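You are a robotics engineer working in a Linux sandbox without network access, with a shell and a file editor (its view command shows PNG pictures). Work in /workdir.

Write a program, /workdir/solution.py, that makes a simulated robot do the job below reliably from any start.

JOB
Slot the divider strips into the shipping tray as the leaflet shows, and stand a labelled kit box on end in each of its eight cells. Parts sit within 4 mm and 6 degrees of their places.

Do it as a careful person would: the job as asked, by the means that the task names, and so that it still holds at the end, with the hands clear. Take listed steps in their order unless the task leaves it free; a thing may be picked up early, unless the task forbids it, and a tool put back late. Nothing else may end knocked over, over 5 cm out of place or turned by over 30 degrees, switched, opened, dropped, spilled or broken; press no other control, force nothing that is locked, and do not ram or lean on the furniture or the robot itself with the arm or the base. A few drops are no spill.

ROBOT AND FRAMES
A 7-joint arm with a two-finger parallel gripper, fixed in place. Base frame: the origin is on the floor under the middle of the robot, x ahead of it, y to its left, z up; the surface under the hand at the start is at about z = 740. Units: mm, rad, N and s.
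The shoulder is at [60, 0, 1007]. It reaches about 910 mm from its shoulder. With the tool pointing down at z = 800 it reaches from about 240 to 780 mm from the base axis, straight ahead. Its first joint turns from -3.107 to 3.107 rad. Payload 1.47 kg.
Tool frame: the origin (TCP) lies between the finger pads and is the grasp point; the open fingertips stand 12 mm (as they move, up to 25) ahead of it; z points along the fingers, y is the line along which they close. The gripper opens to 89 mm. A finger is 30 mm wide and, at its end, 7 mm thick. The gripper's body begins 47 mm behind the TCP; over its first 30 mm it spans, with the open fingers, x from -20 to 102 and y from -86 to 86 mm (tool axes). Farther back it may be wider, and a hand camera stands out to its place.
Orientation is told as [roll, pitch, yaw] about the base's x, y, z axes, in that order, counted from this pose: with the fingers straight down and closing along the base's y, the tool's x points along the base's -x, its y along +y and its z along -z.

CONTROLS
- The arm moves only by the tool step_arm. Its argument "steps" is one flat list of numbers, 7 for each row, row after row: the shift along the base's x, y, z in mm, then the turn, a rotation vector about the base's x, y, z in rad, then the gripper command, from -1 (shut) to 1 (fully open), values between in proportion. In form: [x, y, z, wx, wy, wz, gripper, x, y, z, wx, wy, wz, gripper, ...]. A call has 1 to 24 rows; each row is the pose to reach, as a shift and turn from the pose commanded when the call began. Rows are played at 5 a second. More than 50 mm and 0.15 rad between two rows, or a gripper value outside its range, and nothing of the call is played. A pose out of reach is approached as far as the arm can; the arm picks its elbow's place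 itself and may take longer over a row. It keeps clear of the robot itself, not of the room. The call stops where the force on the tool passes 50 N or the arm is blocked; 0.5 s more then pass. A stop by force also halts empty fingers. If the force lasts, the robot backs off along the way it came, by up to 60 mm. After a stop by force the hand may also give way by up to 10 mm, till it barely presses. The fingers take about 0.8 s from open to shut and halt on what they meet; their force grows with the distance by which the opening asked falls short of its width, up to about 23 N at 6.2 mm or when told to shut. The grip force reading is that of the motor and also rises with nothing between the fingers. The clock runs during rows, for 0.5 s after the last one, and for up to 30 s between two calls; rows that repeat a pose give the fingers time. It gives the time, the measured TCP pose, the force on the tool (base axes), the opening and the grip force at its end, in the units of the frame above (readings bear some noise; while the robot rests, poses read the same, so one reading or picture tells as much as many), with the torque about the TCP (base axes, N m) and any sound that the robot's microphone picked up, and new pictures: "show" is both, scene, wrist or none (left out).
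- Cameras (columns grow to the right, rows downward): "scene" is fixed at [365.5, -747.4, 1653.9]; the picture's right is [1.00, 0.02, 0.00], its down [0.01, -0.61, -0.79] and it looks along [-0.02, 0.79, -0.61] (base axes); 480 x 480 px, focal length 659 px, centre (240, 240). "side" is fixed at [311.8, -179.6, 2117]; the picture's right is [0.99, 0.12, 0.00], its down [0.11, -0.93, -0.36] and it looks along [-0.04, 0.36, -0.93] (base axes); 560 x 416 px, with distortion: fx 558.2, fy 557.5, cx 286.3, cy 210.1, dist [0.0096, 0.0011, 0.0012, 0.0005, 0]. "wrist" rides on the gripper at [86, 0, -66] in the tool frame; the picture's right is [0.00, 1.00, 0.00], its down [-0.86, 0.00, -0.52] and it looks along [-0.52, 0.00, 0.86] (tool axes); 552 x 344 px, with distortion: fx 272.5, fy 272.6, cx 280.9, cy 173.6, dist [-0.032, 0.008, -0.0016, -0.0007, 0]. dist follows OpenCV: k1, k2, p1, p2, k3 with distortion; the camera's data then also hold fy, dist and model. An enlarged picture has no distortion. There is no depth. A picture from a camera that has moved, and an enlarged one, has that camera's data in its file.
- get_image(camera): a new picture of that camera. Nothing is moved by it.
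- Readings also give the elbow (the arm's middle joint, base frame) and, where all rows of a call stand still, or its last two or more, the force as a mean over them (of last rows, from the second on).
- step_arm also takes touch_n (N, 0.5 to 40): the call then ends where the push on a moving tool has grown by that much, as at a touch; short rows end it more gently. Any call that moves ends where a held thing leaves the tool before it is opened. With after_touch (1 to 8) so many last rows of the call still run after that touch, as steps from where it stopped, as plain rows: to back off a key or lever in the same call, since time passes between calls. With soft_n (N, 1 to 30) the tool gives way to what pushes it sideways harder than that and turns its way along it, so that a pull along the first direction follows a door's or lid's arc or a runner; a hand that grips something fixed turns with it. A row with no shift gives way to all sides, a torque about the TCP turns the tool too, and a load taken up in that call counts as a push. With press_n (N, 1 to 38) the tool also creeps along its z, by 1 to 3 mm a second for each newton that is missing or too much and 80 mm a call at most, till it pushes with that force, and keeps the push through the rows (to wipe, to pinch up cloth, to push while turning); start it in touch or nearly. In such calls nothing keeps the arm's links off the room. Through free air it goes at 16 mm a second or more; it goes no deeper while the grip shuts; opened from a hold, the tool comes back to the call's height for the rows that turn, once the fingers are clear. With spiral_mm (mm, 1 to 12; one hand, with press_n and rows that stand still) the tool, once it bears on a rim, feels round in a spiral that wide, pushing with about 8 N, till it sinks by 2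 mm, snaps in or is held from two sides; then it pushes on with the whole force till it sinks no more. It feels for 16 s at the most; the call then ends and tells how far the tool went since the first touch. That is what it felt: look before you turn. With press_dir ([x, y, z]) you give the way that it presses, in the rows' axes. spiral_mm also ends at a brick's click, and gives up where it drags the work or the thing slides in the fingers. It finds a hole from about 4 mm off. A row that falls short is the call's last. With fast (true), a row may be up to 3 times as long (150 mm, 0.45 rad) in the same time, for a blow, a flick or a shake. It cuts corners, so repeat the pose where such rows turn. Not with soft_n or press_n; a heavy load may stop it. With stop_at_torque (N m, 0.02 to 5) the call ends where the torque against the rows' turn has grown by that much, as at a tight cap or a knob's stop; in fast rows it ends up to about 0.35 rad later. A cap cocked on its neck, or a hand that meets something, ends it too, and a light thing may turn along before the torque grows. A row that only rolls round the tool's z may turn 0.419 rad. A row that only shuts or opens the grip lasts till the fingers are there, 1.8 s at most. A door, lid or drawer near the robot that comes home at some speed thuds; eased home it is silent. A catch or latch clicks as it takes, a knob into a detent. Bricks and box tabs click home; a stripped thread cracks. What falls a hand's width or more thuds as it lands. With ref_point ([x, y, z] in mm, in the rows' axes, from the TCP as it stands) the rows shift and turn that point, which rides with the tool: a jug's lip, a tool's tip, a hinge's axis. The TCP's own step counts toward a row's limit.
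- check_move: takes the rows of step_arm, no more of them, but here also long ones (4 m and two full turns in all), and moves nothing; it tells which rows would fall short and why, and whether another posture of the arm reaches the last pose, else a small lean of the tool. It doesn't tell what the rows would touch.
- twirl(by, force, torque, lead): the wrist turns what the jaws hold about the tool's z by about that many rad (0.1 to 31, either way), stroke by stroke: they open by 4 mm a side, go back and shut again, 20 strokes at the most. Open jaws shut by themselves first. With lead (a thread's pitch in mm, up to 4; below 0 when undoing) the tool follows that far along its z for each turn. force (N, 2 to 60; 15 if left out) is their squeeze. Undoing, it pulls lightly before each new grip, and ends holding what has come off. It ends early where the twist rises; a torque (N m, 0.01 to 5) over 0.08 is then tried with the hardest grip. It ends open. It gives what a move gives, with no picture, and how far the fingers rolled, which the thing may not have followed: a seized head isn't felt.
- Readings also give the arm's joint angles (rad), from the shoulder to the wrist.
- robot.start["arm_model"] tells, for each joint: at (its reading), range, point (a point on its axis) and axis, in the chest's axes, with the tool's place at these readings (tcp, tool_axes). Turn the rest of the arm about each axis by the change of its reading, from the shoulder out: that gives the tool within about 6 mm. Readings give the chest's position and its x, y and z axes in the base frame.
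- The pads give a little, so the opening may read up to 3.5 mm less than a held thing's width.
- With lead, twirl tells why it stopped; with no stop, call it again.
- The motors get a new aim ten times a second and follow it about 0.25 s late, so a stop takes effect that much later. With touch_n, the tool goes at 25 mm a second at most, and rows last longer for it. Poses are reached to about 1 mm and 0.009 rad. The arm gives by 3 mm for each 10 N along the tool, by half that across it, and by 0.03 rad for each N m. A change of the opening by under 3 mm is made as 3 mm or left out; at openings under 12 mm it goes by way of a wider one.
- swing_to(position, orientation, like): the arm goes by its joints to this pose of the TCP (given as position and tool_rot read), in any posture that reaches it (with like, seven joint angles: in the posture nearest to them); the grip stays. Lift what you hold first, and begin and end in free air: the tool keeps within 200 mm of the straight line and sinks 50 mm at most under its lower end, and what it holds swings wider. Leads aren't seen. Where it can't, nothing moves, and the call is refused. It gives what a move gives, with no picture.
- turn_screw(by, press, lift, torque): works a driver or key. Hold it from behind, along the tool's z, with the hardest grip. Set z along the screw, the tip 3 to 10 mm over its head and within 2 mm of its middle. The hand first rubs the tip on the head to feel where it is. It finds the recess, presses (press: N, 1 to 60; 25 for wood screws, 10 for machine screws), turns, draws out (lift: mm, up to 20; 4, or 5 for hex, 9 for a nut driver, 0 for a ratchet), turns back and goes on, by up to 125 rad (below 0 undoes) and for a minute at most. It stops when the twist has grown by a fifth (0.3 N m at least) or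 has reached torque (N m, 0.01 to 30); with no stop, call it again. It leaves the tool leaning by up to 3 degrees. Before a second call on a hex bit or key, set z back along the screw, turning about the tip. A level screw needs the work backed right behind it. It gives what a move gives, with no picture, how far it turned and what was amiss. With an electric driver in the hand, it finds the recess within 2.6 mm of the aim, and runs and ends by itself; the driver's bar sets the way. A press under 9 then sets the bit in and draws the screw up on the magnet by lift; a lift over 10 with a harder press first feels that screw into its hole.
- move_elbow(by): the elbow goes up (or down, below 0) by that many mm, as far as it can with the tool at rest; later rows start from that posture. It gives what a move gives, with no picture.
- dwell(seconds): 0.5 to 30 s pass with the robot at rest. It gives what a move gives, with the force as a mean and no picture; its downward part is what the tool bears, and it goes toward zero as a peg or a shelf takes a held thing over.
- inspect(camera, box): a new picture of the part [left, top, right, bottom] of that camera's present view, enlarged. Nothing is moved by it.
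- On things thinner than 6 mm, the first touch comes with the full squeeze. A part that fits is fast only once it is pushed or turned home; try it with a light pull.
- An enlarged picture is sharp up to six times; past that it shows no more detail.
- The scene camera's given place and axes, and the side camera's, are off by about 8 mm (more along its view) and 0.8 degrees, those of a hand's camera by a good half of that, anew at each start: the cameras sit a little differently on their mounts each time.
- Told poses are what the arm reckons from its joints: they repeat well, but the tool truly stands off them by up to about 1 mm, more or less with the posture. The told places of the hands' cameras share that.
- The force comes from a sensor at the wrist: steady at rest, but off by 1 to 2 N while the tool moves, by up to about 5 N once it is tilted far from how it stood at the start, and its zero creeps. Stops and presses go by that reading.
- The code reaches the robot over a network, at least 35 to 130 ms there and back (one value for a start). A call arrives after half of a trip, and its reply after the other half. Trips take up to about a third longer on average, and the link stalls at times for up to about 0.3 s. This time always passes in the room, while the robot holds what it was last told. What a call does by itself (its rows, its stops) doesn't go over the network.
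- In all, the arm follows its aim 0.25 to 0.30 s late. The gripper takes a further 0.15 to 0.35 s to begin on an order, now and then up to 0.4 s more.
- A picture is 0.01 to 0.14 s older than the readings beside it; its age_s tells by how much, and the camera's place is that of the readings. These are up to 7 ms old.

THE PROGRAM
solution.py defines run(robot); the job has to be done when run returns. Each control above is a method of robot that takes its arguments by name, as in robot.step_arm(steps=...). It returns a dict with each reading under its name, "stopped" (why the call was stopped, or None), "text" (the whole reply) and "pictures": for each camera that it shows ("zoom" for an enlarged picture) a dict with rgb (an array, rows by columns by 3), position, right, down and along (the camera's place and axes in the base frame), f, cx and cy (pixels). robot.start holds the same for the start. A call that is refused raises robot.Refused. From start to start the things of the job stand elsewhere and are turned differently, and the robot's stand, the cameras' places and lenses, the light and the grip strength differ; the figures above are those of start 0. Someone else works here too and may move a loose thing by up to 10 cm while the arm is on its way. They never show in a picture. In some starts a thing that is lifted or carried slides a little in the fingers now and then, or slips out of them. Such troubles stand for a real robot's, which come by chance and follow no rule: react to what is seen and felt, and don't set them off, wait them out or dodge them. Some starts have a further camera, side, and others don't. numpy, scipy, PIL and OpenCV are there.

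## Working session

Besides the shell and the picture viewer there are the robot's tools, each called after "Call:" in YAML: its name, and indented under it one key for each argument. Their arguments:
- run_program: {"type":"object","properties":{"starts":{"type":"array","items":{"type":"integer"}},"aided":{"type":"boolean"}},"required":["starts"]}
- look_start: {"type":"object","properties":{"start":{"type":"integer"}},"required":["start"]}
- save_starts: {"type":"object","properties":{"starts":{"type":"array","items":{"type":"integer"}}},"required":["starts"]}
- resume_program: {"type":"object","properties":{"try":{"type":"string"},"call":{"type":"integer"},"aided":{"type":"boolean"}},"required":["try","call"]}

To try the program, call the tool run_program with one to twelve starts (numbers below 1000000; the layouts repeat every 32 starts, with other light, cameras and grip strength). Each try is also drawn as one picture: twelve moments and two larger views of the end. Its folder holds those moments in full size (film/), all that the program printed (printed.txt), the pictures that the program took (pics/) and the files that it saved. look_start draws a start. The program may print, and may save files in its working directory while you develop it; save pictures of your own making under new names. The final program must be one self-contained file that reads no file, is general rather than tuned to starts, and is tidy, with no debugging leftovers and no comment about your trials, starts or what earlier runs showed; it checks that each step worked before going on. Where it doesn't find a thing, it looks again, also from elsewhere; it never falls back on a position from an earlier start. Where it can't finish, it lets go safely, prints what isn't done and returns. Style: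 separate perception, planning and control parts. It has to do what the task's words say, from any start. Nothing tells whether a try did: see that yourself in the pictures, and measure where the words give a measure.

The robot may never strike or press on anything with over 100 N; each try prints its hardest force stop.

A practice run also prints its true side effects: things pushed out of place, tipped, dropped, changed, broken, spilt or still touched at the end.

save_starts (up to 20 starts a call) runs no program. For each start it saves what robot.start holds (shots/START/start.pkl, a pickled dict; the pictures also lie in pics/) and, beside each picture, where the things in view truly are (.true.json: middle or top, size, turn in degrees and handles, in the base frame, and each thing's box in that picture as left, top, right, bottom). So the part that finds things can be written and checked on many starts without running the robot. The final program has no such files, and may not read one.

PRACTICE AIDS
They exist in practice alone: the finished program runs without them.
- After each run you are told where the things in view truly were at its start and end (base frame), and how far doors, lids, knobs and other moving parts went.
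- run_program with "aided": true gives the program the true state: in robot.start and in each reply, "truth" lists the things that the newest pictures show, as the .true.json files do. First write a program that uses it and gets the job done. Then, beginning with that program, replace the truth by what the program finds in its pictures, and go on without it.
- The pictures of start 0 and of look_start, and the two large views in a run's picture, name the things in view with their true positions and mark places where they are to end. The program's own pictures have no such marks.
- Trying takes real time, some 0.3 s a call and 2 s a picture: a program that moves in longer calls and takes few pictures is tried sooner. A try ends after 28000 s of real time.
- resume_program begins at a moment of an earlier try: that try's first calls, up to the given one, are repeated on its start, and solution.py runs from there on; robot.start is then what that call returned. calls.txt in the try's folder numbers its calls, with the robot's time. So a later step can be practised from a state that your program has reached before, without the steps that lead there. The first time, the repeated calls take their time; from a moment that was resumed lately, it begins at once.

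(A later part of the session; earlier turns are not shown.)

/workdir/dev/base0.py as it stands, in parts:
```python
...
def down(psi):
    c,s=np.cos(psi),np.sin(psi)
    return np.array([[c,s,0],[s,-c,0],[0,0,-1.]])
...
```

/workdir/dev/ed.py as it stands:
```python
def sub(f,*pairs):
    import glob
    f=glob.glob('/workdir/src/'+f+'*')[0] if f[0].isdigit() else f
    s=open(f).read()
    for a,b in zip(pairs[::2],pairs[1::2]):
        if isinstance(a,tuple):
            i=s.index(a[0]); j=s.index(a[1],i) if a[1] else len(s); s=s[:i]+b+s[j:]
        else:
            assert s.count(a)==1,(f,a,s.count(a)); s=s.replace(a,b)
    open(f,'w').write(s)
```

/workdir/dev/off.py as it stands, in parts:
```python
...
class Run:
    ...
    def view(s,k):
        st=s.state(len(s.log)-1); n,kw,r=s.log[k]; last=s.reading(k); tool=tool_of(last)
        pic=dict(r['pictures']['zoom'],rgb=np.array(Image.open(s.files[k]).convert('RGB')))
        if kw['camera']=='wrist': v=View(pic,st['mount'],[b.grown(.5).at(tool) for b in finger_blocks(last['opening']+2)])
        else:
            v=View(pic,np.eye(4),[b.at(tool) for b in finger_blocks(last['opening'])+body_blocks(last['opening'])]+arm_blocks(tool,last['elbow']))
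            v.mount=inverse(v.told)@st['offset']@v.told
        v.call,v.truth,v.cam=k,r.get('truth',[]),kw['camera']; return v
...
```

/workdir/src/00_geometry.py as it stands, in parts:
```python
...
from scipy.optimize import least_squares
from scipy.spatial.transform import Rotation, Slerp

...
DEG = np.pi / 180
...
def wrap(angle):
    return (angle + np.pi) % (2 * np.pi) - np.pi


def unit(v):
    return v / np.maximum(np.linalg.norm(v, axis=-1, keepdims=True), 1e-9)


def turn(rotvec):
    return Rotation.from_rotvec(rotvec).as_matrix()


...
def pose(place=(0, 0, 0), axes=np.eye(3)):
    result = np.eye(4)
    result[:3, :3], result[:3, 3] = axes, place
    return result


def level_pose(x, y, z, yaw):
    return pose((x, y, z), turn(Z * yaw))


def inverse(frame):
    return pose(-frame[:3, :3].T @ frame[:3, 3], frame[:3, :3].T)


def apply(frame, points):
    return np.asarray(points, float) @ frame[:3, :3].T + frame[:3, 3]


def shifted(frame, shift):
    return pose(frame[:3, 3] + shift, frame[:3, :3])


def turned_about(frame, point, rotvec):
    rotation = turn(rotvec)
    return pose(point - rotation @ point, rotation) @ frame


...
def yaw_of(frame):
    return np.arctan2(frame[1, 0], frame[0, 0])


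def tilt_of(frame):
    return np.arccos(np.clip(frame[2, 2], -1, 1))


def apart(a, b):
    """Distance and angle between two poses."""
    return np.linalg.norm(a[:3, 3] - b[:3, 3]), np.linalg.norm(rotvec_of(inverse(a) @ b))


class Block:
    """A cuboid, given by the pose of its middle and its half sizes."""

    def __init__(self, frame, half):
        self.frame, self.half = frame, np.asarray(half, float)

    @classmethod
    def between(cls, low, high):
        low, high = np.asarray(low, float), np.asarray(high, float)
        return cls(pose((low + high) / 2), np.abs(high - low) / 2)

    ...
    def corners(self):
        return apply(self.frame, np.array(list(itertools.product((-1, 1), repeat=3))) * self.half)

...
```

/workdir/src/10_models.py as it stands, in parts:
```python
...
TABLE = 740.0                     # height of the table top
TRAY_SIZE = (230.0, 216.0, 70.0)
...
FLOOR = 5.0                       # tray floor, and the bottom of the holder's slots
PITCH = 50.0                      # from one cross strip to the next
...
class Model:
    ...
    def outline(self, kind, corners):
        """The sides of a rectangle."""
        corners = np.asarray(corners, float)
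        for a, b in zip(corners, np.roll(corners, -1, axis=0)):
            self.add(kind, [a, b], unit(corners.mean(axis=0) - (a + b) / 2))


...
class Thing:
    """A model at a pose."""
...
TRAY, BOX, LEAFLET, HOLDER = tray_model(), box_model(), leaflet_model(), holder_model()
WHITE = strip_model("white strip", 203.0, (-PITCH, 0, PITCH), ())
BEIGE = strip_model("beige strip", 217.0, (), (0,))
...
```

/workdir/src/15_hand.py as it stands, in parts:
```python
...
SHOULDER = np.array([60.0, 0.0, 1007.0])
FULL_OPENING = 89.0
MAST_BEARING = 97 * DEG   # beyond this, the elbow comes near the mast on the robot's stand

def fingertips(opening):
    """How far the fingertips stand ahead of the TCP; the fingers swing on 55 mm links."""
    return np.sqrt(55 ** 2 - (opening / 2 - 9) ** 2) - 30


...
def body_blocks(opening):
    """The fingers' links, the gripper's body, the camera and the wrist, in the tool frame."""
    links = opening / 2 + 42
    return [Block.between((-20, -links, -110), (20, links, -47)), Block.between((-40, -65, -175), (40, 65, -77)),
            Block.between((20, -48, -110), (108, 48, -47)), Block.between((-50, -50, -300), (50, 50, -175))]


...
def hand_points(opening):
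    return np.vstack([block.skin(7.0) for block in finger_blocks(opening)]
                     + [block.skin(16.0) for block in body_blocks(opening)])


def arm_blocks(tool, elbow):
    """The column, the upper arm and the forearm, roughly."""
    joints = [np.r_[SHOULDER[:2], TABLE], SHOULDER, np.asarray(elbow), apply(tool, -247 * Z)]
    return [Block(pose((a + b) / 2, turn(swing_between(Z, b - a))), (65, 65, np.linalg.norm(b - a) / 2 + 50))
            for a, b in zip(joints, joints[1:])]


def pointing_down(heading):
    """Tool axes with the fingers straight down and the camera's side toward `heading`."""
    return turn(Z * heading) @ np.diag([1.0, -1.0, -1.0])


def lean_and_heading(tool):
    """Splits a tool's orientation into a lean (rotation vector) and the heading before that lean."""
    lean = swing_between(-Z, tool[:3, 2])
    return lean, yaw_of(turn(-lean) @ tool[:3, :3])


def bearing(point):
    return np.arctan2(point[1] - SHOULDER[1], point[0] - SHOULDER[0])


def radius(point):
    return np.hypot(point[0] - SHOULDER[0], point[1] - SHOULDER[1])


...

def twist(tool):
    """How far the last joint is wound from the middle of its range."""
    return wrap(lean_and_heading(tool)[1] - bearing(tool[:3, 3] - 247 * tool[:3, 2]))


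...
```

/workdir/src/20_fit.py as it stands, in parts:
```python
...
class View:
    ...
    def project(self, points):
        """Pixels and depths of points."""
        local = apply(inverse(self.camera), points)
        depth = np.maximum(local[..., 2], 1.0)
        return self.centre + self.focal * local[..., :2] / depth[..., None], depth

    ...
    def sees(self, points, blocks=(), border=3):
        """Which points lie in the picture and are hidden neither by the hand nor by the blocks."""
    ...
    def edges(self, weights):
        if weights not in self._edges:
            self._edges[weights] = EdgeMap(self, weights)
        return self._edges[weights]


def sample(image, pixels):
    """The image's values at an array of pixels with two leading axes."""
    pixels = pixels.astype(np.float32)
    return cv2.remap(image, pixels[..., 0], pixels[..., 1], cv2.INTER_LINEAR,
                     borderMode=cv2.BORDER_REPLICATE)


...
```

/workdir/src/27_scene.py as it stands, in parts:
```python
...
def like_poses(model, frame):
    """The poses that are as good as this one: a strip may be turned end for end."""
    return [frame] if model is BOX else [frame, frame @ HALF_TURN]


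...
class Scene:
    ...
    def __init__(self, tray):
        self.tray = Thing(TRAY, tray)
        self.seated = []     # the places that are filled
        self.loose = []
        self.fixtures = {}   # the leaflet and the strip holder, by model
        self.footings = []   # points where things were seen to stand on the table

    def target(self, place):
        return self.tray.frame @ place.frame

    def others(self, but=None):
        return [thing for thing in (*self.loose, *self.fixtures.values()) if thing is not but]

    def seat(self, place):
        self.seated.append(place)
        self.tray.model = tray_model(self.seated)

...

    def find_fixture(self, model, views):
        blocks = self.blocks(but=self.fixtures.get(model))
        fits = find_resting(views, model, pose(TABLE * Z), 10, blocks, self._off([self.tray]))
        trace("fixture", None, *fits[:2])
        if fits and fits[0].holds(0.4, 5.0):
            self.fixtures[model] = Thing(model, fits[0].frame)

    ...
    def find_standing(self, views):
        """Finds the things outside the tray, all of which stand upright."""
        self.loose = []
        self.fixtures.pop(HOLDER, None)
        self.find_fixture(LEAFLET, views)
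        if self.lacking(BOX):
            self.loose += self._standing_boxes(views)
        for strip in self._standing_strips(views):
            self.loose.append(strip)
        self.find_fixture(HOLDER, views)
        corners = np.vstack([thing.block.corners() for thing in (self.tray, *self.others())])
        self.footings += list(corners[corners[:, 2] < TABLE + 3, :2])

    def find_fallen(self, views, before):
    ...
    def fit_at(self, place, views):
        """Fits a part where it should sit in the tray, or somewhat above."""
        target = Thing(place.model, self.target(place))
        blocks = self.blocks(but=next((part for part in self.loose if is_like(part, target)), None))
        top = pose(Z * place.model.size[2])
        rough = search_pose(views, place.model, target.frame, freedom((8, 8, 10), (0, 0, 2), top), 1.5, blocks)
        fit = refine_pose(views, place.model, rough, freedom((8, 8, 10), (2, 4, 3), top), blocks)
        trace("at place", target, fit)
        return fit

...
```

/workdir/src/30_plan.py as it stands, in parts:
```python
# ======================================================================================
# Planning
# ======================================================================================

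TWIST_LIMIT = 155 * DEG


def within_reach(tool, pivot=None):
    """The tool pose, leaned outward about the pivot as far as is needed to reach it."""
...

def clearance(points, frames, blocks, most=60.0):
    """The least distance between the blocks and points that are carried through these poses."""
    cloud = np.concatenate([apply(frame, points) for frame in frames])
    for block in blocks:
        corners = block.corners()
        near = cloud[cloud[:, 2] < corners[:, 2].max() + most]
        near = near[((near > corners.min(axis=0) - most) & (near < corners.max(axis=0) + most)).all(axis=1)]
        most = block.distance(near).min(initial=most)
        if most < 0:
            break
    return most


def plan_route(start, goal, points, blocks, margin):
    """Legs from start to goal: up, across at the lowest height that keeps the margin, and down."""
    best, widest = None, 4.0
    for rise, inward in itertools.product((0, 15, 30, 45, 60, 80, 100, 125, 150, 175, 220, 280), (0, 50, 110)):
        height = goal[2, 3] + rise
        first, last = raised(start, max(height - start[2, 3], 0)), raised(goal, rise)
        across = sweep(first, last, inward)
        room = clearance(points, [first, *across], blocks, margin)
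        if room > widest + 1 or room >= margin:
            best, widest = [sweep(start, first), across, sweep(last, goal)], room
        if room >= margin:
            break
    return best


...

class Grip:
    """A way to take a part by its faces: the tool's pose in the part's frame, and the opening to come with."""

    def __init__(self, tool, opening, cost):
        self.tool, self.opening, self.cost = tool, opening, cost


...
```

```bash
cd /workdir && cat > /tmp/e.py <<'EOF'
exec(open('/workdir/dev/ed.py').read())
sub('00','from scipy.spatial.transform','from scipy.spatial import ConvexHull\nfrom scipy.spatial.transform',
'class Block:','''def depth_inside(outline, points):
    """How far points lie inside a convex outline on the level."""
    return -(points[..., :2] @ outline.equations[:, :2].T + outline.equations[:, 2]).max(axis=-1)


class Block:''')
sub('15',('def twist(tool)',None),'''def lean_of(tool):
    return np.pi - tilt_of(tool)


def twist(tool):
    """How far the last joint is wound from the middle of its range, if the tool doesn't lean much."""
    return wrap(lean_and_heading(tool)[1] - bearing(apply(tool, LAST_JOINT)))


def spare_reach(tool):
    """How much further the arm could stretch at this tool pose."""
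    last_joint = apply(tool, LAST_JOINT) - SHOULDER
    along = last_joint @ tool[:3, 2]
    return STRETCH - np.hypot(along, np.linalg.norm(last_joint - along * tool[:3, 2]) - WRIST_OFFSET)


class Posture:
    """The arm at a tool pose, with its elbow up and in its upright plane."""

    def __init__(self, tool):
        axis, last_joint = tool[:3, 2], apply(tool, LAST_JOINT) - SHOULDER
        forearm = unit(last_joint)
        for _ in range(4):
            out = unit(forearm - (forearm @ axis) * axis)
            wrist = last_joint - WRIST_OFFSET * out
            span, ahead = np.clip(np.linalg.norm(wrist), 100, STRETCH), unit(wrist * (1, 1, 0))
            slope = (np.arctan2(wrist[2], wrist @ ahead) - FOREARM_KINK
                     - np.arccos((FOREARM ** 2 + span ** 2 - UPPER_ARM ** 2) / (2 * FOREARM * span)))
            forearm = np.cos(slope) * ahead + np.sin(slope) * Z
        self.spine = SHOULDER + wrist - np.outer((0, 60, 120, 180), forearm)
        self.bend = np.arccos(forearm @ axis)
        roll = np.arccos(np.clip(unit(np.cross(forearm, axis)) @ np.cross(Z, ahead), -1, 1))
        wound = twist(tool) + wrap(np.arctan2(np.cross(tool[:3, 0], out) @ axis, out @ tool[:3, 0]) - twist(tool))
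        self.easy = (np.linalg.norm(wrist) < STRETCH and wrist @ ahead > 200 and bearing(self.spine[0]) < MAST_BEARING
                     and 25 * DEG < self.bend < 165 * DEG and roll < 125 * DEG
                     and max(abs(wound), abs(twist(tool))) < TWIST_LIMIT)


''',
'''FULL_OPENING = 89.0
''','''UPPER_ARM, FOREARM, WRIST_OFFSET, FOREARM_KINK = 298.0, 351.0, 76.0, 12.75 * DEG
STRETCH = UPPER_ARM + FOREARM - 5
LAST_JOINT = -247.0 * Z   # in the tool frame
TWIST_LIMIT = 155 * DEG
FULL_OPENING = 89.0
''','apply(tool, -247 * Z)','apply(tool, LAST_JOINT)')
sub('27',
'''        self.footings = []   # points where things were seen to stand on the table
''','''        self.table = None    # the outline of as much of the table top as was seen
''',
'''    def seat(self, place):
        self.seated.append(place)
''','''    def mark(self, place, seated):
        self.seated = [other for other in self.seated if other is not place] + [place] * seated
''',
'''        corners = np.vstack([thing.block.corners() for thing in (self.tray, *self.others())])
        self.footings += list(corners[corners[:, 2] < TABLE + 3, :2])
''','',
'''    def find_fixture(self''','''    def find_table(self, views):
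        """Takes for the table what has the colour that is seen round the tray."""
        ticks = np.arange(-750, 751, 10.0)
        cells = self.tray.frame[:3, 3] + np.stack(np.meshgrid(ticks, ticks, 0), axis=-1)[:, :, 0]
        hues = np.array([unit(sample(view.rgb, view.project(cells)[0])) for view in views])
        seen = np.array([view.sees(cells, self.blocks()) for view in views])
        gap = self.tray.block.distance(cells)
        alike = np.linalg.norm(hues - np.median(hues[seen & (gap > 5) & (gap < 60)], axis=0), axis=-1) < 0.07
        bare = ndimage.binary_opening(2 * np.sum(alike & seen, axis=0) > seen.sum(axis=0))
        feet = np.vstack([thing.block.corners() for thing in (self.tray, *self.loose) if thing.upright])
        self.table = ConvexHull(np.vstack([cells[bare], feet[feet[:, 2] < TABLE + 3]])[:, :2])

    def find_fixture(self''',
('        target = Thing(place.model, self.target(place))','        top = pose'),'''        target = Thing(place.model, self.target(place))
        blocks = [block for block in self.blocks() if np.any(block.half != target.block.half)
                  or np.linalg.norm(block.frame[:3, 3] - target.middle) > 15]
''')
sub('30',
'''# Planning
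# ======================================================================================

TWIST_LIMIT = 155 * DEG


''','''# Planning: routes
# ======================================================================================

''',
('class Grip:',None),'')
EOF
python3 /tmp/e.py
cat >> src/30_plan.py <<'EOF'
def lifting_spot(scene, part):
    """Where a part is best lifted: beside the tray, away from the table's edges and well within reach."""
    side = np.sign(apply(inverse(scene.tray.frame), part.middle)[0])
    return apply(scene.tray.frame, (205 * side, 15, part.model.size[2] / 2))


def low_way(scene, box, tool):
    """Tool poses that carry a held box just over the table toward its lifting spot, as far as the way is clear."""
    way = (lifting_spot(scene, box) - box.middle) * (1, 1, 0)
    points = np.vstack([hand_points(BOX.size[1]), apply(inverse(tool) @ box.frame, BOX.skin)])
    blocks = scene.blocks(but=box)
    margin = max(clearance(points, [tool], blocks, 12.0) - 1, 3.0)
    steps = (shifted(tool, distance * unit(way)) for distance in np.arange(10, np.linalg.norm(way), 10))
    return list(itertools.takewhile(lambda step: spare_reach(step) > 0 and is_clear(points, [step], blocks, margin), steps))


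EOF
cat > src/33_grips.py <<'EOF'
# ======================================================================================
# Planning: grips, and how parts go into the tray
# ======================================================================================

class Grip:
    """A way to take a part: tool poses in its frame, the last of them where the fingers shut.

    A grip takes the part by its faces, unless it has a `depth`: then it takes a strip by its long
    edges and reaches that far past its upper face.
    """

    def __init__(self, approach, opening, cost, depth=None):
        self.approach, self.opening, self.cost, self.depth = approach, opening, cost, depth
        self.tool, self.hold = approach[-1], inverse(approach[-1])


@functools.lru_cache
def top_grips(model):
    """Grips on a standing part, square ones cheapest; the others are for where the arm has to lean.

    A strip is taken off its middle: there the fingers miss the strip that crosses it, and the camera
    sees its near end.
    """
    offset, bite = {BOX: (0.0, 32.0), WHITE: (27.0, 36.0), BEIGE: (34.0, 36.0)}[model]
    grips = []
    for side, pitch, skew in itertools.product((1, -1), range(-28, 29, 4), range(-24, 25, 2)):
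        for gap, aside, less, cost in ((16, 0, 0, 0), (9, 0, 0, 6), (9, 0, 12, 30), (9, 2.5, 0, 40), (9, -2.5, 0, 40)):
            height = model.size[2] - bite + less + fingertips(model.size[1])
            square = pose((side * offset, aside, height), pointing_down(0 if side > 0 else np.pi))
            tool = turned_about(square, apply(square, 15 * Z), (skew * X + pitch * Y) * DEG)
            grips.append(Grip([shifted(tool, 40 * Z), tool], model.size[1] + gap + abs(skew) // 4 * 2,
                              cost + abs(pitch) + 2 * abs(skew) + 10 * (skew != 0)))
    return grips


@functools.lru_cache
def rim_grips(model):
    """Grips from all round a part's rim."""
    along, up = ((-25, 0, 25), (28, 50, 75, 100, 122)) if model is BOX else ((-85, -45, 45, 85), (22, 36, 52, 66))
    grips = []
    for x, z, pitch, heading in itertools.product(along, up, range(-180, 180, 15), (0, np.pi)):
        axes = turn(pitch * DEG * Y) @ pointing_down(heading)
        tool = pose((x, 0, z), axes) @ pose(-fingertips(model.size[1]) * Z)
        if is_clear(model.skin, [inverse(tool)], body_blocks(0), 6.0):
            cost = np.hypot(x, z - model.size[2] / 2) / 4 + abs(pitch) / 2 + 4 * (x * axes[0, 0] < 0)
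            approach = [tool @ pose(-back * Z) for back in (70, 35, 0)]
            grips += [Grip(approach, model.size[1] + gap, cost + extra) for gap, extra in ((22, 0), (11, 12))]
    return grips


@functools.lru_cache
def edge_grips(model):
    """Grips on a strip that lies flat. It only just fits into the open hand, so one finger goes down
    beside it first and pushes it a little, and then the other one is swung down."""
    grips = []
    half_width, thickness = model.size[2] / 2, model.size[1]
    for face, heading, side, x in itertools.product((1, -1), (0, np.pi), (1, -1), (0, -20, 20, -45, 45, -70, 70)):
        underside = model.hull.frame @ pose(x * X, turn(face * np.pi / 2 * X)) @ pose(-thickness / 2 * Z)
        for depth, cost in ((18, 0), (11, 10), (1, 35)):
            level = pose((thickness - depth + fingertips(FULL_OPENING)) * Z, pointing_down(heading))
            rolled = turned_about(level, -side * half_width * Y, side * np.arcsin((depth + 8) / FULL_OPENING) * X)
            steps = ((rolled, -4, 45), (rolled, -4, 0), (rolled, 1.5, 0), (level, 4, 0))
            grip = Grip([underside @ shifted(tool, (0, side * y, z)) for tool, y, z in steps],
                        FULL_OPENING, 60 + cost + abs(x) * 0.7, depth)
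            grip.hold = inverse(underside @ level)
            grips.append(grip)
    return grips


def bite_of(model, hold):
    """How far the fingertips reach over the top edge of a held part."""
    return model.size[2] - apply(inverse(hold), fingertips(model.size[1]) * Z)[2]


def fit_for_tray(model, hold):
    """Whether a part that is held so can be put into the tray: flat between the pads, and by its top edge."""
    offset, bite = abs(inverse(hold)[0, 3]), bite_of(model, hold)
    if model is BOX:
        return abs(hold[2, 1]) < 2 * DEG and lean_of(hold) < 18 * DEG and 17 < bite < 45
    return lean_of(hold) < 36 * DEG and 8 < bite < 50 and (18 if model is BEIGE else 0) < offset < 70


def placing_pose(model, target, hold, tray):
    """The pose in which a held part is best brought to the target, and what speaks against it.

    The camera sees the tray best from outside its rim.
    """
    options = []
    for frame in like_poses(model, target):
        tool = frame @ inverse(hold)
        inward = tool[:3, 0] @ (tray[:3, 3] - target[:3, 3]) > 20
        awkward = abs(twist(tool)) > TWIST_LIMIT or spare_reach(shifted(tool, 100 * Z)) < 0
        options.append((frame, 5 * inward + abs(twist(tool)) + 100 * awkward))
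    return min(options, key=lambda option: option[1])


def entry_height(scene, place):
    """How far above its place a part is when it enters, and when it is clear of all that is in the tray."""
    tops = [TRAY_SIZE[2]] + [other.block.corners()[:, 2].max() for other in scene.seated]
    return max(top for top in tops if top < BOX.size[2]) - place.frame[2, 3], max(tops) - place.frame[2, 3]


def release_offset(scene, place, hold):
    """Where to let go, from the place (tray's axes): beside a seated box only the fingertips have room."""
    sides = [np.sign(other.frame[1, 3] - place.frame[1, 3]) for other in scene.seated
             if other.model is place.model is BOX and apart(other.frame, place.frame)[0] < 1.1 * PITCH]
    if not sides:
        return -2.0 * Z
    return np.array([0, -0.5 * sum(sides), bite_of(BOX, hold) + 16 * abs(hold[0, 2]) - 6.5])


EOF
cat > src/36_moves.py <<'EOF'
# ======================================================================================
# Planning: what to do next
# ======================================================================================

Take = collections.namedtuple("Take", "part grip")
Roll = collections.namedtuple("Roll", "part hinge tool")    # tips a flat box up about the x axis of `hinge`
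Slide = collections.namedtuple("Slide", "part opening path")


class Room:
    """The free space round a part."""

    def __init__(self, scene, part):
        self.scene, self.part = scene, part
        self.things = scene.blocks(but=part)
        floor = Block(shifted(scene.tray.frame, FLOOR / 2 * Z), (*TRAY.hull.half[:2], FLOOR / 2))
        self.blocks = [Block.between((-2000, -2000, 0), (2000, 2000, TABLE)), floor, *self.things]
        self.bounds = ConvexHull(np.vstack([scene.table.points[scene.table.vertices], SHOULDER[:2]]))

    def admits(self, tools, opening, margin=2.0):
        """Whether the hand can come down from above to the first of the tool poses and go through the rest."""
        if not is_clear(hand_points(opening), tools[-1:], self.blocks, margin):
            return False
        postures = [Posture(tool) for tool in tools]
        if not all(posture.easy for posture in postures):
            return False
        spines = np.vstack([posture.spine for posture in postures])
        low = np.vstack([apply(tool, hand_points(opening)) for tool in tools])
        descent = [shifted(tools[0], rise * Z) for rise in (30, 60, 100, 150)]
        return (depth_inside(self.bounds, low[low[:, 2] < TABLE + 300]).min() > -25
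                and is_clear(spines, [np.eye(4)], self.blocks, 65.0)
                and is_clear(hand_points(opening), descent + tools, self.blocks, margin))

    def bears(self, frame, inset):
        """Whether the part's middle would be that far from the table's edges."""
        return depth_inside(self.scene.table, Thing(self.part.model, frame).middle) > inset


def standing_grips(room, place):
    """The grips at the top of a standing part that the arm reaches and that have room, with their costs, best first."""
    part, scene, options = room.part, room.scene, []
    for grip in top_grips(part.model):
        tool = part.frame @ grip.tool
        if min(spare_reach(tool), spare_reach(shifted(tool, 25 * Z))) > 1 and abs(twist(tool)) < TWIST_LIMIT:
            placing = placing_pose(part.model, scene.target(place), grip.hold, scene.tray.frame)[1]
            options.append((grip.cost + placing + 0.5 * abs(twist(tool)), grip))
    for cost, grip in sorted(options, key=lambda option: option[0])[:600]:
        if is_clear(hand_points(grip.opening), part.frame @ grip.approach, room.things, 2.0):
            yield cost, grip


def open_grips(room, frame, grips):
    """Those of the grips that the hand gets to if the part is at this pose, best first."""
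    leans = [lean_of(frame @ grip.tool) / DEG for grip in grips]
    for lean, grip in sorted(zip(leans, grips), key=lambda option: option[1].cost + option[0] ** 2 / 180):
        if lean < 94 and room.admits(list(frame @ grip.approach), grip.opening, 1.5 if grip.depth else 3.0):
            yield grip


def all_grips(model):
    return rim_grips(model) + ([] if model is BOX else edge_grips(model))


def box_rests(room, attitudes):
    """Poses for a box on a clear part of the table, well within reach, nearest first."""
    start = room.part.middle
    spots = [np.r_[start[:2] + shift, TABLE] for shift in itertools.product(range(-600, 601, 25), repeat=2)]
    spots = sorted((spot for spot in spots if 400 < radius(spot) < 660 and room.bears(pose(spot), 85)),
                   key=lambda spot: np.linalg.norm(spot - start))
    blocks = [room.scene.tray.block, *room.things]
    facing = yaw_of(room.part.frame[:, 1:]) - np.pi / 2
    for margin, spot, yaw in itertools.product((45.0, 22.0), spots, sorted(range(-150, 181, 30), key=abs)):
        for attitude in attitudes:
            frame = level_pose(*spot, facing + bearing(spot) - bearing(start) + yaw * DEG) @ attitude
            if is_clear(BOX.hull.frame[None, :3, 3], [frame], blocks, margin + 21) and is_clear(BOX.skin, [frame], blocks, margin):
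                yield frame


def strip_rests(room):
    """Poses for a strip across the top of a standing box, from where it can be taken by its top edge."""
    model = room.part.model
    grips = [grip for grip in rim_grips(model) if fit_for_tray(model, grip.hold) and lean_of(grip.hold) < 20 * DEG]
    flat = pose((0, model.size[2] / 2 - 6, BOX.size[2] + model.size[1] / 2), turn(np.pi / 2 * X))
    boxes = [box for box in room.scene.loose if box.model is BOX and box.upright]
    for yaw, box in itertools.product((90, 270, 75, 105, 255, 285, 0, 180, 60, 120, 240, 300), boxes):
        frame = box.frame @ level_pose(0, 0, 0, yaw * DEG) @ flat
        if is_clear(model.skin, [shifted(frame, 12 * Z)], room.things, 9.0) and any(open_grips(room, frame, grips)):
            yield from like_poses(model, frame)


def rests_of(room):
    """Lists of poses in which a part can be put down for a better grip, those nearest to the goal first."""
    if room.part.model is BOX:
        on_side = [pose(BOX.size[0] / 2 * Z, turn(side * np.pi / 2 * Y)) @ inverse(BOX.hull.frame) for side in (1, -1)]
        yield from (list(itertools.islice(box_rests(room, attitudes), 150)) for attitudes in ([np.eye(4)], on_side))
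    else:
        yield list(itertools.islice(strip_rests(room), 16))


def way_out(tool):
    """The shift that takes the opened fingers off a part."""
    return 45 * Z if abs(tool[2, 1]) < 0.5 else -60 * tool[:3, 2]


def choose_rest(room, rests, hold, opening):
    """The first of the rests to which a part that is held so can be brought, or None."""
    for rest in rests:
        tool = rest @ inverse(hold)
        if (lean_of(tool) < (70 if room.part.model is BOX else 94) * DEG
                and room.admits([shifted(tool, way_out(tool)), shifted(tool, 2 * Z)], opening)):
            return rest
    return None


def takes_of(room):
    """Ways to take a fallen part and bring it into the tray or to a rest."""
    part = room.part
    grips = list(itertools.islice(open_grips(room, part.frame, all_grips(part.model)), 30))
    yield from (Take(part, grip) for grip in grips if fit_for_tray(part.model, grip.hold))
    for rests in rests_of(room) if grips else ():
        yield from (Take(part, grip) for grip in grips if choose_rest(room, rests, grip.hold, grip.opening) is not None)


def rolled(move, degrees):
    """The tool pose when a box has been tipped by this much. At first the box is also pushed along the table."""
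    axes, edge = move.hinge[:3, :3], move.hinge[:3, 3]
    return shifted(turned_about(move.tool, edge, axes[:, 0] * degrees * DEG), -0.3 * min(degrees, 30) * axes[:, 1])


def rolls_of(room, frame):
    """Ways to tip a box that lies flat, too wide for the hand, onto its side: one finger on it, one against it."""
    width, height = BOX.size[:2]
    if room.part.model is not BOX or Thing(BOX, frame).block.corners()[:, 2].max() > TABLE + height + 5:
        return
    tip = np.array([0, width, height - FULL_OPENING * np.sin(16 * DEG)])
    for way, heading in itertools.product((0, np.pi), repeat=2):
        hinge = level_pose(*Thing(BOX, frame).middle[:2], TABLE, yaw_of(frame[:, 2:]) + way) @ pose(-width / 2 * Y)
        level = pose(tip + (0, -FULL_OPENING / 2, fingertips(FULL_OPENING)), pointing_down(heading))
        move = Roll(room.part, hinge, hinge @ turned_about(level, tip, -16 * DEG * X))
        landing = shifted(frame, -70 * hinge[:3, 1])
        tools = [shifted(move.tool, 8 * hinge[:3, 1]), *(rolled(move, degrees) for degrees in (20, 40, 60, 78))]
        if (room.bears(landing, 70) and is_clear(BOX.skin, [frame, landing], room.things, 6.0)
                and room.admits(tools, FULL_OPENING, 0.5)):
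            yield move


def slides_of(room, place):
    """Ways to slide a part, under the fingertips, to where the hand can get at it; shortest first."""
    part = room.part
    flat = abs(part.frame[2, 1]) > 0.7
    depths = np.arange(0, 130.0)
    top = part.middle + depths[part.block.distance(part.middle + np.outer(depths, Z)) < 0].max() * Z
    opening = 50.0 * flat
    lengthwise = wrap(2 * (bearing(part.middle) - yaw_of(part.frame[:, 2:]))) / 2
    ways = np.arange(0, 360, 30) * DEG + yaw_of(part.frame) if flat else yaw_of(part.frame[:, 1:]) + np.array([90, -90]) * DEG
    margin = clearance(part.model.skin, [part.frame], room.things, 5.0) - 1.5
    for distance, way, turning in itertools.product((40, 80, 130, 200, 280), ways, (0, 1)[:1 + (flat and part.model is BOX)]):
        shift = distance * np.array([np.cos(way), np.sin(way), 0])
        yaw = turning * np.clip(lengthwise, -distance / 130, distance / 130)
        steps = [turned_about(pose(share * shift), top + share * shift, share * yaw * Z)
                 for share in np.linspace(0, 1 + 12 / distance, distance // 12)]
        goal = steps[-2] @ part.frame
        if not (room.bears(goal, 60) and is_clear(part.model.skin, steps @ part.frame, room.things, margin)):
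            continue
        moved = Room(room.scene, part)
        moved.part = Thing(part.model, goal)
        if any(standing_grips(moved, place) if part.upright else itertools.chain(
                rolls_of(room, goal), open_grips(room, goal, all_grips(part.model)))):
            for twisted in (0, 45, -45, 90, -90, 135, -135):
                tool = pose(top + fingertips(opening) * Z, pointing_down(bearing(top) + twisted * DEG))
                tool = shifted(within_reach(shifted(tool, 40 * Z), top + 40 * Z), -40 * Z)
                if room.admits(list(steps @ shifted(tool, 4 * Z)), opening):
                    yield Slide(part, opening, list(steps @ tool))
                    break


def moves_toward(scene, place):
    """For each loose part and kind of move, the moves that bring the filling of a place nearer; best first.

    What leans on other things or lies over the tray comes before the standing parts, and flat boxes come
    after them, when there is room on the table.
    """
    rooms = [Room(scene, part) for part in scene.loose if part.model is place.model]
    fallen = sorted((room for room in rooms if not room.part.upright), key=lambda room: -room.part.middle[2])
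    over_tray = Block(scene.tray.frame, TRAY.hull.half + (0, 0, 300))
    yield from (takes_of(room) for room in fallen)
    yield from (slides_of(room, place) for room in fallen
                if not is_clear(place.model.skin, [room.part.frame], [over_tray], 2.0))
    standing = []
    for room in (room for room in rooms if room.part.upright):
        options = list(itertools.islice(standing_grips(room, place), 3))
        distance = np.linalg.norm(room.part.middle - lifting_spot(scene, room.part))
        standing += [(cost + distance / 4, [Take(room.part, grip) for _, grip in options]) for cost, _ in options[:1]]
    yield from (takes for _, takes in sorted(standing, key=lambda option: option[0]))
    yield from (rolls_of(room, room.part.frame) for room in fallen)
    yield from (slides_of(room, place) for room in sorted(rooms, key=lambda room: -room.part.middle[2]))


def next_move(scene, place, tried):
    """The best move, or None. Where a kind of move was tried on a part in vain, another of that kind is taken."""
    for moves in map(iter, moves_toward(scene, place)):
        move = next(moves, None)
        if move:
            failures = sum(kind is type(move) and np.all(np.less(apart(frame, move.part.frame), (15, 0.3)))
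                           for kind, frame in tried)
            if failures < 3:
                return [move, *itertools.islice(moves, failures)][-1]
    return None


EOF
cat > /tmp/e.py <<'EOF'
exec(open('/workdir/dev/ed.py').read())
sub('30',('def clearance(','def plan_route'),'''def clearance(points, frames, blocks, most):
    """The least distance between the blocks and points that are carried through these poses, up to `most`."""
    cloud = np.concatenate([apply(frame, points) for frame in frames])
    low, high = cloud.min(axis=0) - abs(most), cloud.max(axis=0) + abs(most)
    for block in blocks:
        middle, extent = block.frame[:3, 3], np.abs(block.frame[:3, :3]) @ block.half
        if np.all((middle + extent > low) & (middle - extent < high)):
            near = cloud[cloud[:, 2] < middle[2] + extent[2] + most]
            most = block.distance(near[(np.abs(near - middle) < extent + most).all(axis=1)]).min(initial=most)
    return most


def is_clear(points, frames, blocks, margin):
    return clearance(points, frames, blocks, margin) >= margin


''')
EOF
python3 /tmp/e.py
```

```text
(no output)
```

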